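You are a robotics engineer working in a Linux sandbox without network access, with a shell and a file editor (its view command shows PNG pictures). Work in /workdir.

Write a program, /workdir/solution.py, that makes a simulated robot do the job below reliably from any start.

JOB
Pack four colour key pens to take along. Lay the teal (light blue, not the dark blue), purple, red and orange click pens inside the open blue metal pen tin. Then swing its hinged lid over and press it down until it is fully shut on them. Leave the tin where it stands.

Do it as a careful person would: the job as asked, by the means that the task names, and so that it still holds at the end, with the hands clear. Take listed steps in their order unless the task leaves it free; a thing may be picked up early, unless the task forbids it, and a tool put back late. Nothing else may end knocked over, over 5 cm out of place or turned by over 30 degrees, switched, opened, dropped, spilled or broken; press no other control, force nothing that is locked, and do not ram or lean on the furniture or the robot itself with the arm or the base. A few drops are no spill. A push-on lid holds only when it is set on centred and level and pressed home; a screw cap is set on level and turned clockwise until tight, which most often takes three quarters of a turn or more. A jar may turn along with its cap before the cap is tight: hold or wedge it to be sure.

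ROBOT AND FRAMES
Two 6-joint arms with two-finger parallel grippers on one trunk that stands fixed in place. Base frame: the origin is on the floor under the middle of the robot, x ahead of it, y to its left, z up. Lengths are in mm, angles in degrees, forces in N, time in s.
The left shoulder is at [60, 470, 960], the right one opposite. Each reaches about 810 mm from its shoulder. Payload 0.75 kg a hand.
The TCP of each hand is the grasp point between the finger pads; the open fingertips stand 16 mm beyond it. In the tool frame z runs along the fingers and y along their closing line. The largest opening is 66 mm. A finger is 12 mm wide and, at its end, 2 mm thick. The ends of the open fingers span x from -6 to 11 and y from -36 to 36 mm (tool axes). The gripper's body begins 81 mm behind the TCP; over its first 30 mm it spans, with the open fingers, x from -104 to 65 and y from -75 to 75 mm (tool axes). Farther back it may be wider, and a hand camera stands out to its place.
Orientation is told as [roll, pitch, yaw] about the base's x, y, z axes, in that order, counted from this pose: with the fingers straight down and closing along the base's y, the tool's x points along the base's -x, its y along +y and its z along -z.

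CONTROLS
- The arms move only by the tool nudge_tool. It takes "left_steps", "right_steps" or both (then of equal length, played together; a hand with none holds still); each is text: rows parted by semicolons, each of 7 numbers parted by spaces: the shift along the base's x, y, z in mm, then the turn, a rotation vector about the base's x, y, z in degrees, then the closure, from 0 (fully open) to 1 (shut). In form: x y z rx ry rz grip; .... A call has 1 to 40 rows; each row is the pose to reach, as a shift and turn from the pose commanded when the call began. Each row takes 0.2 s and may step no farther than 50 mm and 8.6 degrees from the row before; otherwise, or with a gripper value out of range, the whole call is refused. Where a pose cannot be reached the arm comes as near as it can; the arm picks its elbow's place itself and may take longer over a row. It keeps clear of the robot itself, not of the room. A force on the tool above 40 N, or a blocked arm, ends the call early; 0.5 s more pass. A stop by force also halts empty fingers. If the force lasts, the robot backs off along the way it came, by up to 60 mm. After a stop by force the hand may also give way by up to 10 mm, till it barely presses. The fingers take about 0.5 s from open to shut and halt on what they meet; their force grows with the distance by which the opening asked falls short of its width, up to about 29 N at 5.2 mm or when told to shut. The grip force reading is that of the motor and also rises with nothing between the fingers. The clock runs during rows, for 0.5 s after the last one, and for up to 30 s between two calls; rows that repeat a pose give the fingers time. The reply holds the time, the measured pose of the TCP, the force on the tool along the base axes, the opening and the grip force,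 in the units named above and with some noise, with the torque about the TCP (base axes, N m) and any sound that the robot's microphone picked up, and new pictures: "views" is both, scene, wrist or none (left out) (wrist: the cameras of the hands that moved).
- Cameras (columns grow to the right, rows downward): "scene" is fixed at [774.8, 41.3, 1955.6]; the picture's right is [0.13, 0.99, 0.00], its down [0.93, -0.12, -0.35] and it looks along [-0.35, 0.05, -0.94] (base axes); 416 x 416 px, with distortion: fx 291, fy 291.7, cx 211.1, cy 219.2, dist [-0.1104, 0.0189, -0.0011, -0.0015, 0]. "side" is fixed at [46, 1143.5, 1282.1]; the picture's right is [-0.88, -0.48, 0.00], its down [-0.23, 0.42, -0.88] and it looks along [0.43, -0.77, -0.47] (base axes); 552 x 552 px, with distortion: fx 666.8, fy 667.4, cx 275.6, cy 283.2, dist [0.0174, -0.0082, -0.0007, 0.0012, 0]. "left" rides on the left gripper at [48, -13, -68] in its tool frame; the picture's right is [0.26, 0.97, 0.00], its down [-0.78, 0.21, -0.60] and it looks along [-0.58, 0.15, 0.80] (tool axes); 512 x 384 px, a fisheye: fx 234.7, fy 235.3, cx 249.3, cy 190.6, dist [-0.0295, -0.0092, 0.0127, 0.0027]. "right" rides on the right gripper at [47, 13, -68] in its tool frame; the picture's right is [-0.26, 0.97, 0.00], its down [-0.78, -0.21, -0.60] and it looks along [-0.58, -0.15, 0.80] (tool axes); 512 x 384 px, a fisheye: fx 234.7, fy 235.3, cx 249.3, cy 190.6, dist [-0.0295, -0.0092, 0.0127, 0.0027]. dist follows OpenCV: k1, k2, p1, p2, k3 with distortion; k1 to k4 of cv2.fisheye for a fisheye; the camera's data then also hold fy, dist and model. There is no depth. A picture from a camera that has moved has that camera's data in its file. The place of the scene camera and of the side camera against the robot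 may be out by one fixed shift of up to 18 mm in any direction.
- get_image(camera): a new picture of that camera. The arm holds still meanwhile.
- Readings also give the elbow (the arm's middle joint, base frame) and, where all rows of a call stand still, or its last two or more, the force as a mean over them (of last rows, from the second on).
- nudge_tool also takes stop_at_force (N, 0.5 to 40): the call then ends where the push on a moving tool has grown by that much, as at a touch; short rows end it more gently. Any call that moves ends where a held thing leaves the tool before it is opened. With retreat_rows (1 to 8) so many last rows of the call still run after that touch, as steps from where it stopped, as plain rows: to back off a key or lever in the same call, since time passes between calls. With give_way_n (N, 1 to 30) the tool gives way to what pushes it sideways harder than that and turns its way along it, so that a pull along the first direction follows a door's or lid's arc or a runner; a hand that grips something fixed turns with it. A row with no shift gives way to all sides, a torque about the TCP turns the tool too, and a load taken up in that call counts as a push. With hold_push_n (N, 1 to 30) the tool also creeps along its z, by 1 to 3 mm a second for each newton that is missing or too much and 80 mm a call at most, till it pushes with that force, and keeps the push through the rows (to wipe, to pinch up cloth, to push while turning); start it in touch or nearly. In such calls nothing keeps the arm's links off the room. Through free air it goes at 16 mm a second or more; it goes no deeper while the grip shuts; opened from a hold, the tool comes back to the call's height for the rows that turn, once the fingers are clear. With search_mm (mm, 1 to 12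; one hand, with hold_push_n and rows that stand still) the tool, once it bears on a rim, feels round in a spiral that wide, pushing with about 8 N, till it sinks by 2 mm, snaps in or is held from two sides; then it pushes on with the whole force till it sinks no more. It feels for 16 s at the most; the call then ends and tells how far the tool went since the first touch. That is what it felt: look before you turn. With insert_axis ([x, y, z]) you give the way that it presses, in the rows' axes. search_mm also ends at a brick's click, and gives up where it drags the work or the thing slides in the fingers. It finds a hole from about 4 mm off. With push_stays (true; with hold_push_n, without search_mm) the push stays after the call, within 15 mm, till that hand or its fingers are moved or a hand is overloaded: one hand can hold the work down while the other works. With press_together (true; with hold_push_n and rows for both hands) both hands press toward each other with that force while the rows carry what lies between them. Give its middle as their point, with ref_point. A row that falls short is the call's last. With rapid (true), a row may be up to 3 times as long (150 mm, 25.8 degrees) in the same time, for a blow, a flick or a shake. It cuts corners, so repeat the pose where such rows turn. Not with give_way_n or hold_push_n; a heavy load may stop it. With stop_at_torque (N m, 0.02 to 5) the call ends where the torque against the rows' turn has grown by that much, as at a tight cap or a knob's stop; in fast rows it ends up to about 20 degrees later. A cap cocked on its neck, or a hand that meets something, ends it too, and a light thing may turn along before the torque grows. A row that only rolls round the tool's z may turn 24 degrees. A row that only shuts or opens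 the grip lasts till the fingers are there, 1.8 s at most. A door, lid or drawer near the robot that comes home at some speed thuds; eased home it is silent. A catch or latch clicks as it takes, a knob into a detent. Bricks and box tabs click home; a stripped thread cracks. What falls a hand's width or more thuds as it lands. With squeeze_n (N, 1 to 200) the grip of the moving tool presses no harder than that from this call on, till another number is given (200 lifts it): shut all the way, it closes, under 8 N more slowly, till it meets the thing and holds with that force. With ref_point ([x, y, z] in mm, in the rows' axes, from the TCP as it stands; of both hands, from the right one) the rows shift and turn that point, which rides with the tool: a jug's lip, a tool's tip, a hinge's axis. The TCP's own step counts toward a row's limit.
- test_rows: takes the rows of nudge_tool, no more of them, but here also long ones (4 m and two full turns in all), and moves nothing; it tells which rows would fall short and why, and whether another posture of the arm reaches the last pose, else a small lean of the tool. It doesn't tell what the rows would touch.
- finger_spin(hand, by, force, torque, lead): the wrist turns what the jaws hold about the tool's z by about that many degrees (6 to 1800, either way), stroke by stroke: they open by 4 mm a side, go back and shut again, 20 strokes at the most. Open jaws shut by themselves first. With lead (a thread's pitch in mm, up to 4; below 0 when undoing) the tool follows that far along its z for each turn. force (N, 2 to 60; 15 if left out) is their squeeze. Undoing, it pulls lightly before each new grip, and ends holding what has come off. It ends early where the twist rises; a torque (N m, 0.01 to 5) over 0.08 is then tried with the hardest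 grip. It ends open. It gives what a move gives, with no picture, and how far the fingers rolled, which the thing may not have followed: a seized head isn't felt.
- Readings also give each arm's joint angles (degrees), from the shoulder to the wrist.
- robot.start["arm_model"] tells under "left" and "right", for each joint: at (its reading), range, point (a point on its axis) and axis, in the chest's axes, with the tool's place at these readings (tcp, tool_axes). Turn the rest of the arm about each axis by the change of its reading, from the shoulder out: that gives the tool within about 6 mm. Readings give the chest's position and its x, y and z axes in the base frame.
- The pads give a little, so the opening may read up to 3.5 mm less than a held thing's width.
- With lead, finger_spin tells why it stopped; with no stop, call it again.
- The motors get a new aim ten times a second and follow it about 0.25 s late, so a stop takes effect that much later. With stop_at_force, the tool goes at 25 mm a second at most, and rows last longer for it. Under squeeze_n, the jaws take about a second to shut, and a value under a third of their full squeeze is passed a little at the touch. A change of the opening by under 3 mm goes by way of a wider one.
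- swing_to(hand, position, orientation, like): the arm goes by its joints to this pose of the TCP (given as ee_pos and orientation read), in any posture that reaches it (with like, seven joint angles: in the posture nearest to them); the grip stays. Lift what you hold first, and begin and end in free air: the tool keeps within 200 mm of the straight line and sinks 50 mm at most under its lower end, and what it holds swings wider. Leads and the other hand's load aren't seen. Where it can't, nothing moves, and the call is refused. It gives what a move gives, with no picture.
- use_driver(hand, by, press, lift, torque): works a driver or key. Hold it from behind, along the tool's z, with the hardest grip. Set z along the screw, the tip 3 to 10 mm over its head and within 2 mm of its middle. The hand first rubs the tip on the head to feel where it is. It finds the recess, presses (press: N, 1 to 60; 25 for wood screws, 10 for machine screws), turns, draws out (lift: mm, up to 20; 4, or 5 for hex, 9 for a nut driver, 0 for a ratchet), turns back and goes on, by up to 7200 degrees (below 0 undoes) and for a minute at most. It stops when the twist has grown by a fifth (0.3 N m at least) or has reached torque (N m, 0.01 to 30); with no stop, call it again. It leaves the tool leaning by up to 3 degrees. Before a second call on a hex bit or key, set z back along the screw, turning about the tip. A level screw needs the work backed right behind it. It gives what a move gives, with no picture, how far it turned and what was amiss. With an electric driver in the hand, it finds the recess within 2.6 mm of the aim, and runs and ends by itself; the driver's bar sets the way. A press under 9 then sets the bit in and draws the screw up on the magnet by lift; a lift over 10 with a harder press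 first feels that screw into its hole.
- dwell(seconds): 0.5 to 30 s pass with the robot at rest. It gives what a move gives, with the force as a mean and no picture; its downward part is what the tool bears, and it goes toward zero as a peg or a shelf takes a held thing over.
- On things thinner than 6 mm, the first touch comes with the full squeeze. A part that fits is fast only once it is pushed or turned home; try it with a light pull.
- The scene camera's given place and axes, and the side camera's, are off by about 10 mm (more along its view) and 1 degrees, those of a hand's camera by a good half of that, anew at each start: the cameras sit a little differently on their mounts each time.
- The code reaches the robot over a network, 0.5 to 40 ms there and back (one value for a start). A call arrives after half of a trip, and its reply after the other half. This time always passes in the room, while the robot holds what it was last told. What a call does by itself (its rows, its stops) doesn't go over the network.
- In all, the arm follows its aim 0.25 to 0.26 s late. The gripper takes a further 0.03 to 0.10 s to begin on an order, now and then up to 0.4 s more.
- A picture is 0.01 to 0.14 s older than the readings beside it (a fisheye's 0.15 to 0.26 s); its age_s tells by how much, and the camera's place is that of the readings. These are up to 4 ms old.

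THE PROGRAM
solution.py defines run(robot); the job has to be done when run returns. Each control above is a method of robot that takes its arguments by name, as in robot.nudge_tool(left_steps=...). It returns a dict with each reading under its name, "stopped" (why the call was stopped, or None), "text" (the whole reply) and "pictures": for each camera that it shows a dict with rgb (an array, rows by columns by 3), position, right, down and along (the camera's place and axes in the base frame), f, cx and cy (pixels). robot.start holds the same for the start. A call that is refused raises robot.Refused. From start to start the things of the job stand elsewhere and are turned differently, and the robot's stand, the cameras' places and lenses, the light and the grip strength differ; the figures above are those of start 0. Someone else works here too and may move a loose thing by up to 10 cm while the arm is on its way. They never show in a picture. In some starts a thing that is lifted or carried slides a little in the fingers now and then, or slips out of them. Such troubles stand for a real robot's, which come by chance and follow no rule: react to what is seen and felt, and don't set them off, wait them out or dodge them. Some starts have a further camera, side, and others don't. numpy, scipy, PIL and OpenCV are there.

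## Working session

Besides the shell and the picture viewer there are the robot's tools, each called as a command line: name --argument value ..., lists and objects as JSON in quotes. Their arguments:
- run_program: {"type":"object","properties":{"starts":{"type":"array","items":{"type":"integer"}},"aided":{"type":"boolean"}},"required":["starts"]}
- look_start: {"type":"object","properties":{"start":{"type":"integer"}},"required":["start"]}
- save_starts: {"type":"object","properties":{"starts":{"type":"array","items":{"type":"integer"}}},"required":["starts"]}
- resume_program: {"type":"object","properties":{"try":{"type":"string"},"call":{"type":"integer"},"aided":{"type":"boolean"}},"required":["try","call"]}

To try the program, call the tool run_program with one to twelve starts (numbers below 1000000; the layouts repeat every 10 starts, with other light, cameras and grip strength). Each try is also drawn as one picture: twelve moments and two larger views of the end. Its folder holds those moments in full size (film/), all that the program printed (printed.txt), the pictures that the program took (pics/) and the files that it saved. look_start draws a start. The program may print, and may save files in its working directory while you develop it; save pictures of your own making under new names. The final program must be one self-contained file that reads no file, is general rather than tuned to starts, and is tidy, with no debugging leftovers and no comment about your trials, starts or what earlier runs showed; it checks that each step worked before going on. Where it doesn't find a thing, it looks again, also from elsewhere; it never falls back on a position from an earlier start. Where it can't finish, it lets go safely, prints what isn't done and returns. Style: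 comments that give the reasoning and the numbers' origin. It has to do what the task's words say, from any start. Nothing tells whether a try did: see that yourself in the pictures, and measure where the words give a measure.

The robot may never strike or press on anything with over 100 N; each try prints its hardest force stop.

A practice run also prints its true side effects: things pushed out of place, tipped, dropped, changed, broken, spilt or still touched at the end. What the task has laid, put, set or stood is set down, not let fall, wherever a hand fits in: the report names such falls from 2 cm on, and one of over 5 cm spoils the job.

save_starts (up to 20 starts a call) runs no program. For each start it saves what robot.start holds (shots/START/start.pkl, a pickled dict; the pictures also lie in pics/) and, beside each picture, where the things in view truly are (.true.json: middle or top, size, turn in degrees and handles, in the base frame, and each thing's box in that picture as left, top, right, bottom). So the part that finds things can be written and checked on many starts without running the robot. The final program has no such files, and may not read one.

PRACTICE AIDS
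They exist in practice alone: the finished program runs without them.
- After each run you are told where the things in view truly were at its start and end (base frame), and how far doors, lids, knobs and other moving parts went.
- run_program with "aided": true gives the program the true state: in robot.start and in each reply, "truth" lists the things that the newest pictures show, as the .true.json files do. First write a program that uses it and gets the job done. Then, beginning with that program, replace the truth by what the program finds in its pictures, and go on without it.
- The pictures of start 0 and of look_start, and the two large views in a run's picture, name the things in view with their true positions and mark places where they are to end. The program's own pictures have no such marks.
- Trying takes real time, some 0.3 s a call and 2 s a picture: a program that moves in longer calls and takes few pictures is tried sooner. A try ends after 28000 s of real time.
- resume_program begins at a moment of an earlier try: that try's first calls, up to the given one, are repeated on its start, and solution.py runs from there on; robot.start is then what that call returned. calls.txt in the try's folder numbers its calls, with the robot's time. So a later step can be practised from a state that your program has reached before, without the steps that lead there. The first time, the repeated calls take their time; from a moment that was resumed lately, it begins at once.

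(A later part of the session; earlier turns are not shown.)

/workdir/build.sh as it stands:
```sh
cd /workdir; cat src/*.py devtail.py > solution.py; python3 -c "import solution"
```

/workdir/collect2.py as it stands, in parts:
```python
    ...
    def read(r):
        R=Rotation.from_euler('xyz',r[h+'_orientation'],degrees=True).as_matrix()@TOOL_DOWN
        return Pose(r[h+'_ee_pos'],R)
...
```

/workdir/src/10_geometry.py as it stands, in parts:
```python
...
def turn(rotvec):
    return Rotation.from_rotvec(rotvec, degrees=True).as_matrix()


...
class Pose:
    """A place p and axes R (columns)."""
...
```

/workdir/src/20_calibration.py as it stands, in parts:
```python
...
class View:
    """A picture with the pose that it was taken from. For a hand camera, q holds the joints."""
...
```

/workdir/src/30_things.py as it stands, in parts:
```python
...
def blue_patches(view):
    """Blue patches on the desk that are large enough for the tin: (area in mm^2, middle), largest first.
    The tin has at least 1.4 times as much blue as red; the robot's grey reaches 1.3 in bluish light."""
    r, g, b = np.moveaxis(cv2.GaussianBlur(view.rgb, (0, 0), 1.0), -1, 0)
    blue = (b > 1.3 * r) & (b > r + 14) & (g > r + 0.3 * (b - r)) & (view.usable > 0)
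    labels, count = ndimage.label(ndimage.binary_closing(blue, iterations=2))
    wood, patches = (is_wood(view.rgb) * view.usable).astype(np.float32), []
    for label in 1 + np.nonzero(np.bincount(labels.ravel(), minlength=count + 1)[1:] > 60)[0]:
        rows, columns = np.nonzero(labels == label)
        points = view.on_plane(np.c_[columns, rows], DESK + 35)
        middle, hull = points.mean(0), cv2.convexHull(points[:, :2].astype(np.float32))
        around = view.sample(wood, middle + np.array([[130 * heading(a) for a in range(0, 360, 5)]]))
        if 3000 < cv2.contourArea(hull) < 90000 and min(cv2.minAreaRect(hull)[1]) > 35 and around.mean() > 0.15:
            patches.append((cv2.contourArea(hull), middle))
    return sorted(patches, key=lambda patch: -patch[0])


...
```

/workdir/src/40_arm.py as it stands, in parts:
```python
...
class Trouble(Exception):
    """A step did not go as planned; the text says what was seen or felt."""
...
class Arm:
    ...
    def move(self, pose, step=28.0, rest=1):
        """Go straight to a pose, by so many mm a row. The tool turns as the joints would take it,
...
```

```bash
cd /workdir; cat src/40_arm.py src/50_plans.py
```

```text
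# ---------------------------------------------------------------- the arm

TCP = Pose(-TIP, np.eye(3))                 # the TCP, from the fingertips
WRIST = 216.0                               # from the fingertips back to the wrist's centre
# With the wrist this far from the shoulder the elbow is nearly straight, and the joints' friction
# alone reads as about 30 N. Stretched further it reads up to 38 N, close to the 40 N stop.
REACH, STRETCH = 572.0, 20.0
SLACK = 2.5                                 # the shoulder's friction holds it until its command has turned back so far
TRAVEL = DESK + 140                         # the open lid is 102 mm high, and the arm may run 26 mm low


class Trouble(Exception):
    """A step did not go as planned; the text says what was seen or felt."""


def tool_axes(yaw, lean=0.0, roll=0.0):
    """The tool over a level line at this yaw, closing across it, with the camera looking along it.
    Lean tips the wrist forward along the line; roll tips it to the line's right."""
    return turn(yaw * UP) @ turn([roll, 0, 0]) @ turn([0, lean, 0]) @ TOOL_DOWN


class Arm:
    """One arm, steered in true poses of the fingertips."""

    def __init__(self, robot, hand):
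        self.robot, self.hand, self.chain = robot, hand, Chain(robot.start, hand)
        self._note(robot.start)
        self.command, self.closure, self.holding = self.read, 0.0, False
        self.lag = np.zeros(6)              # shift and turn that the soft joints lose on the way down
        self.slack = 0.0                    # what is added to the shoulder's command on the way up
        self.clicked = False
        self.calibration = Calibration(self.chain, self.read.inverse() @ camera_pose(robot.start["pictures"][hand]))

    def _note(self, reply):
        axes = Rotation.from_euler("xyz", reply[self.hand + "_orientation"], degrees=True).as_matrix() @ TOOL_DOWN
        self.read = Pose(reply[self.hand + "_ee_pos"], axes) @ TCP.inverse()
        self.q = self._solve(self.read, np.array(reply[self.hand + "_joint angles"])[self.chain.used])
        self.opening = reply[self.hand + "_gripper_width"]

    def _solve(self, read, q):
        """The joint readings are rounded too coarsely for a camera, so they are fitted to the pose."""
        solved = self.chain.solve(read, q)
        return q if solved is None else solved

    @property
    def pose(self):
        return self.calibration.tips(self.q)

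    def overreach(self, pose):
        return np.linalg.norm(pose.p - WRIST * pose.R[:, 2] - self.chain.shoulder) - REACH

    def within_reach(self, pose):
        """The pose with the wrist tipped toward the shoulder as far as is needed."""
        axis = np.cross(heading(yaw_of(pose.p - self.chain.shoulder)), UP)
        for _ in range(4):
            pose = Pose(pose.p, turn(np.degrees(max(self.overreach(pose), 0) / WRIST) * axis) @ pose.R)
        return pose

    def joints(self, pose, margin=0.0):
        """Motor angles for a pose with the elbow up; None if a joint comes within the margin of its limit."""
        q, shoulder = self.chain.at.copy(), self.chain.shoulder
        now, axes, _ = self.chain.forward(q)
        q[0] += axes[0] @ UP * wrap(yaw_of(pose.p - shoulder) - yaw_of(now.p - shoulder))
        now, axes, _ = self.chain.forward(q)
        q[5] += axes[5] @ rotvec(pose.R @ now.R.T)
        q = self.calibration.joints_for(pose, q)
        if q is None:
            return None
        q[5] = wrap(q[5])
        low, high = self.chain.limits.T
        return q if np.all((q > low + margin) & (q < high - margin)) else None

    def can_reach(self, *poses):
        return all(self.overreach(pose) < STRETCH and self.joints(pose, margin=4.0) is not None for pose in poses)

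    def _play(self, poses, rest):
        """One call through these read poses; returns whether it ran to its end."""
        origin = self.command @ TCP
        rows = [np.r_[(pose @ TCP).p - origin.p, rotvec(pose.R @ origin.R.T), self.closure]
                for pose in poses + poses[-1:] * rest]
        steps = ";".join(" ".join(f"{number:.3f}" for number in row) for row in rows)
        reply = self.robot.nudge_tool(**{self.hand + "_steps": steps}, views="none")
        self._note(reply)
        self.clicked |= "click" in reply["text"]
        self.command, self.slack = (self.read, 0.0) if reply["stopped"] else (poses[-1], self.slack)
        # The pads give by up to 3.5 mm on a 10 mm pen; with much less between them they are empty.
        if self.holding and self.opening < 4.0:
            self.holding = False
            raise Trouble("the pen left the fingers")
        return not reply["stopped"]

    def _raised(self, pose, angle):
        """The pose, turned upward about the shoulder."""
        shoulder = self.chain.shoulder
        R = turn(angle * np.cross(heading(yaw_of(pose.p - WRIST * pose.R[:, 2] - shoulder)), UP))
        return Pose(shoulder - R @ shoulder, R) @ pose

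    def move(self, pose, step=28.0, rest=1):
        """Go straight to a pose, by so many mm a row. The tool turns as the joints would take it,
        which keeps the last joint off its limit."""
        goal = self.joints(pose)
        if goal is None:
            raise Trouble("a pose was out of reach")
        end = self.chain.forward(goal)[0].p + self.lag[:3]
        stalls = 0
        while stalls < 3:
            start, q = self._raised(self.command, -self.slack), self.q
            skew = rotvec(start.R @ self.chain.forward(q)[0].R.T)

            def at(t):
                axes = self.chain.forward(q + t * (goal - q))[0].R
                return Pose(start.p + t * (end - start.p), turn(skew + t * (self.lag[3:] - skew)) @ axes)

            probes = [at(t) for t in np.linspace(0, 1, 9)]
            angle = 8 * max(np.linalg.norm(rotvec(b.R @ a.R.T)) for a, b in zip(probes, probes[1:]))
            count = int(max(np.linalg.norm(end - start.p) / step, angle / 7.0)) + 1
            # Without a first row that takes up the shoulder's slack, a lift would begin 10 mm sideways.
            slack = self.slack if abs(goal[1] - q[1]) < 0.3 else SLACK * (goal[1] < q[1])
            poses = [self._raised(at(k / count), slack) for k in range(int(slack == self.slack), count + 1)]
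            self.slack = slack
            # 20 rows turn by 140 degrees at most, so that their rotation vectors stay unambiguous.
            if all(self._play(poses[k:k + 20], rest * (k + 20 >= len(poses))) for k in range(0, len(poses), 20)):
                return
            # Friction alone can set the force stop off, so go on for as long as the arm gains ground.
            stalls += np.abs(goal - self.q).max() > np.abs(goal - q).max() - 1.0
        raise Trouble("force stops kept the arm from going on")

    def rise(self, height=TRAVEL):
        pose = self.pose
        if pose.p[2] < height - 10:
            self.move(self.within_reach(pose.shifted((height - pose.p[2]) * UP)), step=20)

    def miss(self, pose):
        now = self.pose
        return np.r_[pose.p - now.p, rotvec(pose.R @ now.R.T)]

    def lower(self, pose, direction, heights):
        """Come down on a pose in stages, learning the lag from each. While the arm keeps going
        down its friction stays the same, so the next stage ends within about 1 mm."""
        for stage, height in enumerate(heights):
            aim = pose.shifted(height * direction)
            self.move(aim, step=np.clip(np.linalg.norm(aim.p - self.pose.p) / 4, 4, 20), rest=2)
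            miss = self.miss(aim)
            if stage > 0 and miss[2] < -10:
                raise Trouble("the fingers met something on the way down")
            self.lag += miss

    def grip(self, opening):
        self.closure, self.holding = 1 - opening / FULL_OPENING, False
        # A stop by force halts the fingers too, but it also takes the load off them.
        if not self._play([self.command], rest=2):
            self._play([self.command], rest=2)

    def look(self):
        """A picture from the hand camera, once the arm is at rest: it is up to 0.26 s old."""
        self._note(self.robot.dwell(seconds=0.5))
        picture = self.robot.get_image(camera=self.hand)["pictures"][self.hand]
        read = camera_pose(picture) @ self.calibration.given_mount.inverse()
        view = View(picture, self._solve(read, self.q), self.opening)
        view.pose = self.calibration.camera(view.q)
        return view


# ---------------------------------------------------------------- plans

PAD = np.array([2.5, 0.0, 0.0])             # middle of the fingertips' edge, which spans x from -3 to 8
APPROACH_OPENING = 30.0                     # 10 mm of play on each side; the camera still sees the whole pen
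RELEASE_OPENING = 14.0
NEAR = 25.0                                 # height of the last look before a grasp
LAYING_LEAN = 21                            # with more lean the rail finds no way past the open lid


def pinch_depth(R):
    """How far a pen's axis lies behind the fingertips when they pinch it and reach what it lies on."""
    return (PEN_RADIUS - 5.5 * abs(R[2, 0]) - 6.5 * abs(R[2, 1])) / -R[2, 2]


def shortfall(have, want):
    return max(0.0, 1 - have / want) ** 2


class Grasp:
    """A way to pick a pen up: where along it, the tool's heading, lean and roll, and the slant of
    the way up, which leads out from under the open lid."""

    def __init__(self, station, flip, lean, roll, slant=0.0):
        self.station, self.flip, self.lean, self.roll, self.slant = station, flip, lean, roll, slant

    def pose(self, pen):
        R = tool_axes(pen.yaw + self.flip, self.lean, self.roll)
        return Pose(pen.middle + self.station * pen.along + pinch_depth(R) * R[:, 2] - R @ PAD, R)

    def direction(self, pen):
        """The way up from the pen, in the plane between the fingers."""
        return -tool_axes(pen.yaw + self.flip, 0, self.roll)[:, 2]

    def way(self, arm, pen, tin):
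        """The poses at the pen, just over it and at travel height."""
        at = self.pose(pen)
        near = at.shifted(NEAR * self.direction(pen))
        return at, near, arm.within_reach(near.shifted((TRAVEL - near.p[2]) * (UP + self.slant * tin.frame.R[:, 1])))


def clearance(way, pen, tin):
    """How far the hand stays from the tin on a grasp's way, and the lifted pen from the lid.
    A pen may lie close to the lid to begin with, so its distance counts double."""
    hand, held = hand_points(APPROACH_OPENING), way[0].inward(pen.points())
    room = np.inf
    for low, high, part in [(0, 1, 0.0)] + [(1, 2, part) for part in np.linspace(0, 0.7, 6)]:
        hand_there, pen_there = ((1 - part) * way[low].outward(p) + part * way[high].outward(p) for p in (hand, held))
        room = min(room, tin.distance(hand_there), 2 * tin.lid_distance(pen_there))
    return room


def cluttered(view, pen, station):
    """The share of the two places where the fingers land that is seen to be other than bare desk."""
    spots = grid(pen.middle + station * pen.along - 3 * UP, pen.along, np.cross(UP, pen.along),
                 np.arange(-10.0, 11, 2), np.r_[-22:-10:2.0, 12:24:2.0])
    return float(view.sample((~is_wood(view.rgb) * view.usable).astype(np.float32), spots).mean())


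def plan_grasp(arm, pen, tin, view=None):
    """The most upright grasp near the pen's middle that is within reach and keeps clear of the tin."""
    stations = {station: ((station - 3) / 35) ** 2 + 0.7 * (station < CLIP[1] + 8) for station in range(-47, 46, 10)}
    if view is not None:
        stations = {station: cost + 10 * cluttered(view, pen, station) for station, cost in stations.items()}
    # With the camera on the shoulder's side, the last joint is near the middle of its range.
    outward = yaw_of(pen.middle - arm.chain.shoulder)
    flips = {flip: 0.2 * (wrap(pen.yaw + flip - outward) / 180) ** 2 for flip in (0, 180)}
    options = [(stations[station] + flips[flip] + (lean / 22) ** 2 + 2 * (abs(lean) > LAYING_LEAN) + (roll / 13) ** 2,
                station, flip, lean, roll)
               for station in stations for flip in flips for lean in range(-28, 29, 7) for roll in range(-24, 25, 4)]
    hand, best, least = hand_points(APPROACH_OPENING), None, np.inf
    for cost, *numbers in sorted(options):
        if cost >= least:
            break
        at = Grasp(*numbers).pose(pen)
        stretch = max(arm.overreach(at), 0) / STRETCH
        if stretch > 1 or cost + 4 * stretch + 30 * shortfall(tin.distance(at.outward(hand)), 16) >= least:
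            continue
        for slant in (0.0, 0.3, 0.6):
            grasp = Grasp(*numbers, slant)
            way = grasp.way(arm, pen, tin)
            total = cost + 4 * stretch + slant + 30 * shortfall(clearance(way, pen, tin), 16)
            if total < least and arm.can_reach(way[0], way[2]):
                best, least = grasp, total
    return best, least


class Hold:
    """A pen in the fingers: its middle in the tool's axes, and the tool's lean that keeps it level."""

    def __init__(self, middle, lean):
        self.middle, self.lean = middle, lean

    def outline(self):
        """Points around the pen in the tool's axes, with room for its clip and a small slide."""
        return self.middle + box_points(np.array([[-90.0, 90], [-8, 8], [-6, 6]])) @ tool_axes(0, self.lean)

    def pose(self, tin, flip, lane, roll):
        """The pen on the tin's floor, along it and so far toward the hinge; roll tips the wrist away from
        the lid. The lower fingertip stays 3 mm off the floor even when open, or it would drag the tin."""
        R = tool_axes(tin.yaw + flip, self.lean, -roll if flip else roll)
        pose = Pose(tin.frame.outward([0, lane, FLOOR + PEN_RADIUS]) - R @ self.middle, R)
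        lowest = pose.outward(np.r_[finger_points(RELEASE_OPENING, 1), finger_points(RELEASE_OPENING, -1)])[:, 2].min()
        return pose.shifted(max(0, DESK + FLOOR + 3 - lowest) * UP)


def plan_lanes(arm, hold, tin):
    """The tool's heading over the tin, and the roll for each lane that the hand fits into.
    The wedge-shaped fingers must pass the rim, and the 154 mm wide rail the open lid."""
    hand, plans = hand_points(RELEASE_OPENING), []
    for flip in (0, 180):
        rolls = [roll for roll in range(0, 25, 3) if arm.can_reach(hold.pose(tin, flip, 0, roll))]
        lanes = {}
        for lane in range(-20, 21):
            rooms = []
            for roll in rolls:
                points = hold.pose(tin, flip, lane, roll).outward(hand)
                rooms.append((min(tin.wall_distance(points), tin.lid_distance(points) / 2, 5) - roll / 30, roll))
            if rooms and max(rooms)[0] > 1.5:
                lanes[lane] = max(rooms)[1]
        twist = abs(wrap(tin.yaw + flip - yaw_of(tin.frame.p - arm.chain.shoulder)))
        plans.append((len(lanes) - twist / 45, flip, lanes))
    _, flip, lanes = max(plans)
    if not lanes:
        raise Trouble("the hand does not fit into the tin")
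    return flip, lanes


def lane_room(lane, packed):
    """How far a lane lies from the axes of the pens in the tin: 11.5 mm is enough. At their middles
    4 mm less is counted, for the finger. Pens that cannot give way before the wall count against it."""
    room, counts = 11.5, {1: 0, -1: 0}
    for ends in packed.values():
        offsets = ends[:, 1] - lane
        side = 1 if offsets.mean() > 0 else -1
        room = min(room, (side * offsets).min(), side * offsets.mean() - 4)
        counts[side] += 1
    return room - sum(max(0, side * lane + 11 * (count + 1) - INSIDE_HALF[1]) for side, count in counts.items())
```

```bash
cd /workdir; cat src/60_job.py
```

```text
# ---------------------------------------------------------------- the job

# Poses for the first round of pictures: distance from the shoulder's axis, bearing from the tin
# (away from the robot's middle), height over the desk, outward tilt and spin. They cover what the
# arm can reach and turn every joint, so that the calibration can tell the joints' offsets apart.
SURVEY = [(430, 0, 225, -10, 0), (430, 25, 225, -15, 0), (370, 45, 215, -15, 0), (470, 30, 175, 0, 70),
          (600, 15, 175, 20, 140), (600, 0, 165, 20, 60), (470, 15, 175, 0, -70), (520, -10, 185, -5, -20)]
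LID_UPRIGHT = 92.0                          # the hinge holds the lid anywhere above about 75 degrees


class Job:
    def __init__(self, robot):
        self.robot, self.arm, self.side, self.tin = robot, None, 0, None
        self.pens = {}                      # colour: where that pen was last seen on the desk
        self.packed = {}                    # colour: the pen's two ends in the tin's axes

    # ------------------------------------------------------------ looking

    def see(self):
        view = self.arm.look()
        hide_fingers(view, self.arm.calibration.mount())
        return view

    def look_at(self, point, yaw, height=TRAVEL):
        """A picture with the point 12 degrees ahead of the tool's axis, where the fingers hide nothing."""
        arm = self.arm
        if abs(wrap(yaw - yaw_of(point - arm.chain.shoulder))) > 140:
            yaw += 180
        pose = Pose([point[0], point[1], height], tool_axes(yaw, 6))
        for _ in range(3):
            pose = arm.within_reach(pose)
            eye, ray = (pose @ arm.calibration.mount()).p, pose.R @ turn([0, -12, 0])[:, 2]
            pose = pose.shifted((point - eye - ray * (point[2] - eye[2]) / ray[2]) * [1, 1, 0])
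        if not arm.holding:
            arm.closure = 0.0
        arm.move(arm.within_reach(pose), rest=3)
        return self.see()

    def facing(self, yaw, point):
        """Of a line's two headings, the one that points away from the shoulder."""
        return yaw + 180 * (abs(wrap(yaw - yaw_of(point - self.arm.chain.shoulder))) > 90)

    def survey(self):
        """Choose the arm on the tin's side, calibrate it over the desk, and find the tin and the pens."""
        patches = blue_patches(View(self.robot.start["pictures"]["scene"]))
        around = patches[0]
        side = self.side = np.sign(around[1])
        arm = self.arm = Arm(self.robot, "left" if side > 0 else "right")
        views = []
        for distance, bearing, height, tilt, spin in SURVEY:
            yaw = yaw_of(around - arm.chain.shoulder) + side * bearing
            place = arm.chain.shoulder * [1, 1, 0] + distance * heading(yaw) + (DESK + height) * UP
            arm.move(Pose(place, turn(yaw * UP) @ turn([0, -tilt, 0]) @ tool_axes(side * spin)), rest=3)
            views.append(arm.look())
        agreeing = arm.calibration.fit(views, finger_corners(views, arm.calibration.given_mount))
        for view in views:
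            hide_fingers(view, arm.calibration.mount())
        self.tin = find_tin(views, around)
        dbg("calibration", agreeing, "tin", self.tin.numbers, self.tin.agreement)
        for colour in COLOURS:
            seen = [pen for pen in (self.spot(view, colour) for view in views) if pen]
            if seen:
                self.pens[colour] = max(seen, key=lambda pen: pen.quality - 0.1 * pen.pixel)

    def spot(self, view, colour, least=0.55):
        """The pen of this colour on the desk, if the picture shows it."""
        for pen in find_pens(view, colour, DESK + PEN_RADIUS):
            if pen.quality > least and not self.tin.holds(pen.middle):
                return pen
        return None

    def sight_tin(self, view):
        """Bring the tin's place and its lid's angle up to date; False if the picture does not show it."""
        tin = refine_tin([view], self.tin, free_lid=True)
        if tin.agreement < 0.9:
            others = [find_tin([view], patch, (LID_OPEN, LID_UPRIGHT)) for patch in blue_patches(view)[:2]]
            tin = max([tin] + others, key=lambda tin: tin.agreement)
        dbg("  tin", tin.numbers - self.tin.numbers, "%.2f" % tin.agreement)
        if tin.agreement > 0.7:
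            self.tin = refine_tin([view], tin.with_lid(LID_OPEN)) if tin.lid > LID_OPEN - 4 else tin
        return tin.agreement > 0.7

    def look_at_tin(self, hold=None):
        """A picture from right over the tin, which may have been moved. A held pen is turned askew,
        since it would otherwise hide a whole wall."""
        skew = 35 if hold else 0
        for attempt in range(5):
            before = self.tin
            yaw = self.facing(before.yaw, before.frame.p)
            yaw += skew * np.sign(wrap(yaw_of(before.frame.p - self.arm.chain.shoulder) - yaw))
            view = self.look_at(before.frame.outward([0, 0, 15]), yaw, TRAVEL + (20 if attempt < 2 else 110))
            if hold:
                view.usable = view.usable * (1 - view.covered(self.arm.pose.outward(hold.outline())))
            if not self.sight_tin(view):
                skew += 45
            elif np.linalg.norm(self.tin.frame.p - before.frame.p) < 20 and abs(wrap(self.tin.yaw - before.yaw)) < 15:
                return view
        raise Trouble("the tin was not seen")

    def inspect(self):
        """Note which pens lie in the tin, and where."""
        view = self.look_at_tin()
        self.packed = {}
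        for colour in COLOURS:
            for pen in find_pens(view, colour, DESK + FLOOR + PEN_RADIUS, view.covered(self.tin.mouth()))[:1]:
                ends = self.tin.frame.inward(pen.points()[[0, -1]])
                dbg("   ", colour, ends[:, :2].ravel(), "q %.2f" % pen.quality)
                if pen.quality > 0.55 and np.all(abs(ends[:, :2]) < INSIDE_HALF + 3):
                    self.packed[colour] = ends

    def locate(self, colour):
        """A picture from over the pen, and the pen in it. If it is not where it was, look all over the desk."""
        foot = self.arm.chain.shoulder * [1, 1, 0] + DESK * UP
        places = [(foot + distance * heading(self.side * bearing), self.side * bearing + spin)
                  for distance, spin in ((360, 0), (600, 70)) for bearing in (-15, 15, 45, 70)]
        places.append((self.tin.frame.outward([0, 90, 0]), self.tin.yaw - 90))
        last = self.pens.pop(colour, None)
        if last:
            places.sort(key=lambda place: np.linalg.norm(place[0] - last.middle))
            places.insert(0, (last.middle, last.yaw + 90))
        while last or places:
            if last:
                view = self.look_at(last.middle, self.facing(last.yaw, last.middle))
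                pen = self.spot(view, colour)
                if pen and np.linalg.norm(pen.middle - last.middle) < 30:
                    self.pens[colour] = pen
                    return pen, view
                last = pen
            else:
                last = self.spot(self.look_at(*places.pop(0), TRAVEL + 80), colour)
                dbg("  searched", last and last.middle)
        raise Trouble("the pen was not found")

    # ------------------------------------------------------------ pens

    def pick(self, colour):
        arm = self.arm
        pen, view = self.locate(colour)
        grasp, cost = plan_grasp(arm, pen, self.tin, view)
        if cost > 9 and self.tin.lid > LID_UPRIGHT + 10:
            if plan_grasp(arm, pen, self.tin.with_lid(LID_UPRIGHT), view)[1] < cost - 3:
                self.swing_lid(LID_UPRIGHT)
                arm.rise()
                self.look_at_tin()
                pen, view = self.locate(colour)
                grasp, cost = plan_grasp(arm, pen, self.tin, view)
        if grasp is None:
            raise Trouble("no grasp reaches the pen")
        dbg(colour, pen.middle, "q %.2f" % pen.quality, list(vars(grasp).values()), "cost %.1f" % cost)
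        at, near, over = grasp.way(arm, pen, self.tin)
        arm.closure = 1 - APPROACH_OPENING / FULL_OPENING
        arm.move(over)
        arm.lower(near, (over.p - near.p) / (over.p[2] - near.p[2]), (35, 0))
        seen = self.spot(self.see(), colour, 0.4)
        if seen:
            dbg("  near", seen.middle - pen.middle, "%.1f q %.2f" % (wrap(seen.yaw - pen.yaw), seen.quality))
        if not seen or np.linalg.norm(seen.middle - pen.middle) > 12 or abs(wrap(seen.yaw - pen.yaw)) > 8:
            arm.move(over, step=20)
            self.pens[colour] = seen or pen
            raise Trouble("the pen was no longer where it had been seen")
        at, near, over = grasp.way(arm, seen, self.tin)
        arm.lower(at, grasp.direction(seen), (10,))
        arm.move(at.shifted(-1 * grasp.direction(seen)), step=4, rest=2)
        arm.grip(0)
        dbg("  shut", arm.opening, at.R.T @ arm.miss(at)[:3])
        arm.holding = 4 < arm.opening < 16
        middle = at.inward(seen.middle + (seen.along @ arm.miss(at)[:3]) * seen.along)
        if not arm.holding:
            arm.grip(APPROACH_OPENING)
        arm.move(near, step=8)
        dbg("  lifted", arm.opening, arm.miss(near))
        arm.move(over, step=20)
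        if not arm.holding:
            raise Trouble("the fingers did not close on one pen")
        return Hold(middle, grasp.lean)

    def lay(self, hold):
        arm = self.arm
        self.look_at_tin(hold)
        for _ in range(2):
            if self.tin.lid < LID_OPEN:
                self.open_lid(hold)
                self.look_at_tin(hold)
        tin = self.tin
        flip, lanes = plan_lanes(arm, hold, tin)
        # A pen laid with this roll tips its clip to the front and rolls that way, so the tin is filled from there.
        lane = max(lanes, key=lambda lane: lane_room(lane, self.packed) - 0.01 * lane)
        pose = hold.pose(tin, flip, lane, lanes[lane])
        arm.move(arm.within_reach(pose.shifted((TRAVEL - pose.p[2]) * UP)))
        arm.lower(pose, UP, (70, 42, 26, 12))
        for height in (5, 0):
            arm.move(pose.shifted(height * UP), step=3, rest=2)
            miss = arm.miss(pose.shifted(height * UP))
            dbg("  lane", lane, lanes[lane], (min(lanes), max(lanes)), "room %.1f" % lane_room(lane, self.packed), "down", height, tin.frame.R.T @ miss[:3])
            if miss[2] < -2.5:
                # It rests on other pens. They would be squeezed out sideways if it went on pressing.
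                arm.move(arm.pose)
                break
        arm.grip(RELEASE_OPENING)
        arm.move(pose.shifted(35 * UP), step=5)
        dbg("  out", tin.frame.R.T @ arm.miss(pose.shifted(35 * UP))[:3])
        arm.rise()

    # ------------------------------------------------------------ the lid

    def lid_pose(self, angle, gap=0.0):
        """The fingertips' narrow sides so far off the lid's outer face, 62 mm from the hinge."""
        tin = self.tin
        yaw = self.facing(tin.yaw - 90, tin.frame.p)
        backward = heading(yaw) @ tin.frame.R[:, 1]
        R = tool_axes(yaw, backward * np.interp(angle, [60, 110], [0, 15]))
        point = tin.frame.outward(HINGE + turn([-angle, 0, 0]) @ [0, -62, LID_HIGH[2] + gap + 5.5 * np.sin(np.radians(angle))])
        return self.arm.within_reach(Pose(point - R @ PAD, R))

    def swing_lid(self, to):
        """Push the lid over from behind. The fingers stand apart, so that the tin does not turn."""
        arm, start = self.arm, self.lid_pose(self.tin.lid, 24)
        arm.closure = 1 - 36 / FULL_OPENING
        arm.move(arm.within_reach(start.shifted((TRAVEL - start.p[2]) * UP)))
        arm.lower(start, UP, (25, 0))
        for angle in np.linspace(self.tin.lid, to, int((self.tin.lid - to) / 18) + 2):
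            arm.move(self.lid_pose(angle), step=5)
            dbg("  lid %.0f" % angle, self.tin.frame.R.T @ arm.miss(self.lid_pose(angle))[:3])
        if to > 75:
            arm.move(self.lid_pose(to, 15), step=5)
            self.tin = self.tin.with_lid(to)

    def open_lid(self, hold):
        """Push the lid back to its stop with the side of a finger, 75 mm over the desk."""
        arm, tin = self.arm, self.tin
        flip = 180 * (self.facing(tin.yaw, tin.frame.p) != tin.yaw)
        start, end = (hold.pose(tin, flip, y, 21).shifted(66 * UP) for y in (8, 57))
        arm.move(arm.within_reach(start.shifted((TRAVEL - start.p[2]) * UP)))
        arm.lower(start, UP, (25, 0))
        arm.move(arm.within_reach(end), step=4)
        dbg("  opened", tin.frame.R.T @ arm.miss(end)[:3])
        arm.move(start, step=10)
        arm.rise()
        self.tin = tin.with_lid(LID_OPEN)

    def shut_lid(self):
        arm = self.arm
        self.swing_lid(25)
        arm.clicked = False
        shut = self.lid_pose(0)
        arm.lower(shut, UP, (18, 10))
        inward = -heading(yaw_of(shut.p - arm.chain.shoulder))
        for depth in (1, 4, 8, 14, 20):
            arm.move(shut.shifted(depth * (0.4 * inward - UP)), step=3, rest=2)
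            dbg("  press", depth, self.tin.frame.R.T @ arm.miss(shut)[:3], arm.clicked)
            if (arm.clicked or depth >= 8) and arm.miss(shut)[2] > -2.5:
                break
        arm.move(shut.shifted(30 * UP), step=8)
        arm.rise()

    def recover(self):
        arm = self.arm
        if arm.holding:
            return
        if arm.opening < RELEASE_OPENING:
            arm.grip(RELEASE_OPENING)
        arm.rise()


def run(robot):
    job = Job(robot)
    job.survey()
    for _ in range(9):
        missing = [colour for colour in COLOURS if colour not in job.packed]
        if not missing:
            break
        try:
            job.lay(job.pick(missing[0]))
        except Trouble as trouble:
            print(f"{missing[0]} pen: {trouble}")
            job.recover()
        job.inspect()
    job.shut_lid()
```

```bash
cd /workdir; python3 - <<'EOF'
import re
p='src/60_job.py'; s=open(p).read()
old=s[s.index('    def survey(self):'):s.index('        views = []\n        for distance, bearing')]
new='''    def glimpse_tin(self, arms):
        """The tin's place to some centimetres, from the first camera that shows it within reach."""
        pictures = self.robot.start["pictures"]
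        for swing in (0, 25, 25):
            if swing:
                # A hand may be hiding it: swing both outward and look again.
                for side, arm in arms.items():
                    foot, R = arm.chain.shoulder, turn(side * swing * UP)
                    arm.move(Pose(foot - R @ foot, R) @ arm.pose)
                pictures = {name: self.robot.get_image(camera=name)["pictures"][name] for name in pictures}
            for name in sorted(pictures, key=("scene", "side", "left", "right").index):
                for middle in blue_patches(View(pictures[name])):
                    if middle[0] > 150 and np.linalg.norm((middle - arms[np.sign(middle[1])].chain.shoulder)[:2]) < 800:
                        return middle
        raise Trouble("no camera shows the tin")

    def survey(self):
        """Choose the arm on the tin's side, calibrate it over the desk, and find the tin and the pens."""
        arms = {1: Arm(self.robot, "left"), -1: Arm(self.robot, "right")}
        around = self.glimpse_tin(arms)
        side = self.side = np.sign(around[1])
        arm = self.arm = arms[side]
'''
s=s.replace(old,new)
open(p,'w').write(s)
p='src/30_things.py'; s=open(p).read()
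s=s.replace('''"""Blue patches on the desk that are large enough for the tin: (area in mm^2, middle), largest first.''','''"""The middles of the blue patches on the desk that are large enough for the tin, largest first.''')
s=s.replace("    return sorted(patches, key=lambda patch: -patch[0])","    return [middle for _, middle in sorted(patches, key=lambda patch: -patch[0])]")
open(p,'w').write(s)
p='src/50_plans.py'; s=open(p).read()
s=s.replace("RELEASE_OPENING = 14.0","RELEASE_OPENING = 16.0")
open(p,'w').write(s)
EOF
sh build.sh; cat sm.py dev.py; ls runs | tail -30
```

```text
"""one line per try: what truly happened"""
import sys
from dev import *
def things(r):
    T={}
    for x in r.get('truth') or []:
        if x['name'] not in T or 'centre' in x: T[x['name']]=x
    return T
def events(d,verbose=False):
    log,h,ch,gm,views=load(d);last={};ev=[];tin0=None;hold=None
    cal=Calibration(ch,gm)
    if os.path.exists(d+'/cal.pkl'): cal.x=pickle.load(open(d+'/cal.pkl','rb'))
    for k,(n,a,r) in enumerate(log):
        T=things(r)
        if h+'_ee_pos' in r:
            op=r[h+'_gripper_width'];rp=readpose(r,h);q=ch.solve(rp,np.array(r[h+'_joint angles'])[ch.used]);tp=cal.tips(q) if q is not None else rp
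        for nm,x in T.items():
            if nm=='pen tin': v=np.r_[x.get('centre',x.get('top'))[:2],0,x['yaw']]
            elif nm.endswith('click pen'): v=np.r_[x['centre'],x['yaw']]
            else: continue
            if nm in last:
                dv=v-last[nm];dv[3]=wrap(dv[3])
                if nm=='pen tin' and np.abs(dv).max()>1.5: ev.append('%d tin%s'%(k,dv[[0,1,3]].astype(int)))
                if nm!='pen tin' and v[2]<767 and np.linalg.norm(dv[:3])>12 and np.linalg.norm(v[:3]-tp.p)>30 or (nm!='pen tin' and dv[2]<-25 and v[2]<790 and np.linalg.norm(v[:3]-tp.p)>60): ev.append('%d **%s %s'%(k,nm[:-10],dv))
            last[nm]=v
    return ev
if __name__=='__main__':
    for d in sorted(glob.glob('runs/%s_*'%sys.argv[1])):
        if not os.path.exists(d+'/log.pkl'): continue
        txt=open(d+'/dbg.txt').read().split('\n') if os.path.exists(d+'/dbg.txt') else []
        rooms=[l.split('lane ')[1].split()[0]+'/'+l.split('room ')[1].split()[0] for l in txt if ' down 5' in l]
        print(d[5:],' '.join(rooms),'|',' '.join(events(d)))
import glob,pickle,sys,time,os
exec(''.join(open(f).read() for f in sorted(glob.glob('/workdir/src/*.py'))))
from mont import tile
np.set_printoptions(precision=1,suppress=True,linewidth=200)
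def readpose(r,h):
    R=Rotation.from_euler('xyz',r[h+'_orientation'],degrees=True).as_matrix()@TOOL_DOWN
    return Pose(r[h+'_ee_pos'],R)@Pose(TIP,np.eye(3))
def load(d):
    log=pickle.load(open(d+'/log.pkl','rb'));s=log[0][2]
    h='left' if any('left_steps' in l[1] for l in log) else 'right'
    ch=Chain(s,h);gm=readpose(s,h).inverse()@camera_pose(s['pictures'][h])
    views=[];last=s
    for k,(n,a,r) in enumerate(log[1:],1):
        if h+'_ee_pos' in r: last=r
        if h in r.get('pictures',{}):
            p=r['pictures'][h]
            q=ch.solve(camera_pose(p)@gm.inverse(),np.array(last[h+'_joint angles'])[ch.used])
            v=View(p,q,last[h+'_gripper_width']);v.k=k;v.truth=r.get('truth');views.append(v)
    return log,h,ch,gm,views
def u8(a,g=1.0): return (255*np.clip(a/255.,0,1)**g).astype(np.uint8)[...,::-1].copy()
def load4(s):
    log,h,ch,gm,views=load(f'runs/004_start{s}')
    cal=Calibration(ch,gm);cal.x=pickle.load(open('cal004.pkl','rb'))[s]
    for v in views: v.pose=cal.camera(v.q)
    return log,h,cal,views
def gauge(s): return Pose(*pickle.load(open('gauge004.pkl','rb'))[s])
def pics(d,sel,g=.7,cols=3,scale=1):
    log=pickle.load(open(d+'/log.pkl','rb'))
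    P=[(k,l[2]['pictures']) for k,l in enumerate(log) if k and l[2].get('pictures')]
    ims=[]
    for i in sel:
        k,p=P[i];im=u8(np.array(list(p.values())[0]['rgb'],float),g)
        if scale!=1: im=cv2.resize(im,None,fx=scale,fy=scale,interpolation=cv2.INTER_AREA)
        cv2.putText(im,'%d (call %d)'%(i,k),(5,20),0,0.6,(0,255,255),2);ims.append(im)
    cv2.imwrite('/workdir/v/a.png',tile(ims,cols));return len(P)
def loadrun(d):
    log,h,ch,gm,views=load(d)
    cal=Calibration(ch,gm)
    if os.path.exists(d+'/cal.pkl'): cal.x=pickle.load(open(d+'/cal.pkl','rb'))
    else:
        cal.fit(views[:8],finger_corners(views[:8],gm));pickle.dump(cal.x,open(d+'/cal.pkl','wb'))
    for v in views: v.pose=cal.camera(v.q);hide_fingers(v,cal.mount())
    return log,h,cal,views
def draw_tin(v,tin,im,S=1):
    def line(P,c):
        P=np.concatenate([np.linspace(a,b,12) for a,b in zip(P,P[1:])])
        cv2.polylines(im,[np.round(((v.pixels(P)+.5)*S-.5)*16).astype(np.int32)],False,c,1,cv2.LINE_AA,4)
    body,lid=tin.solids();n=len(body)//2
    line(np.r_[body[n:],body[n:n+1]],(0,255,255))
    for a,b in [(0,1),(2,3),(4,5),(6,7),(0,2),(1,3),(4,6),(5,7),(0,4),(1,5),(2,6),(3,7)]: line(lid[[a,b]],(0,255,0))
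    return line
dbg=print
004_start4
004_start5
004_start6
004_start7
004_start8
004_start9
005_start0
006_start3
007_start0
008_start0
008_start5
009_start21
009_start22
009_start24
009_start26
009_start27
009_start28
010_start31
010_start32
010_start33
010_start35
010_start37
010_start39
010_start40
010_start44
010_start46
010_start48
014_start32
015_start32
016_start32
```

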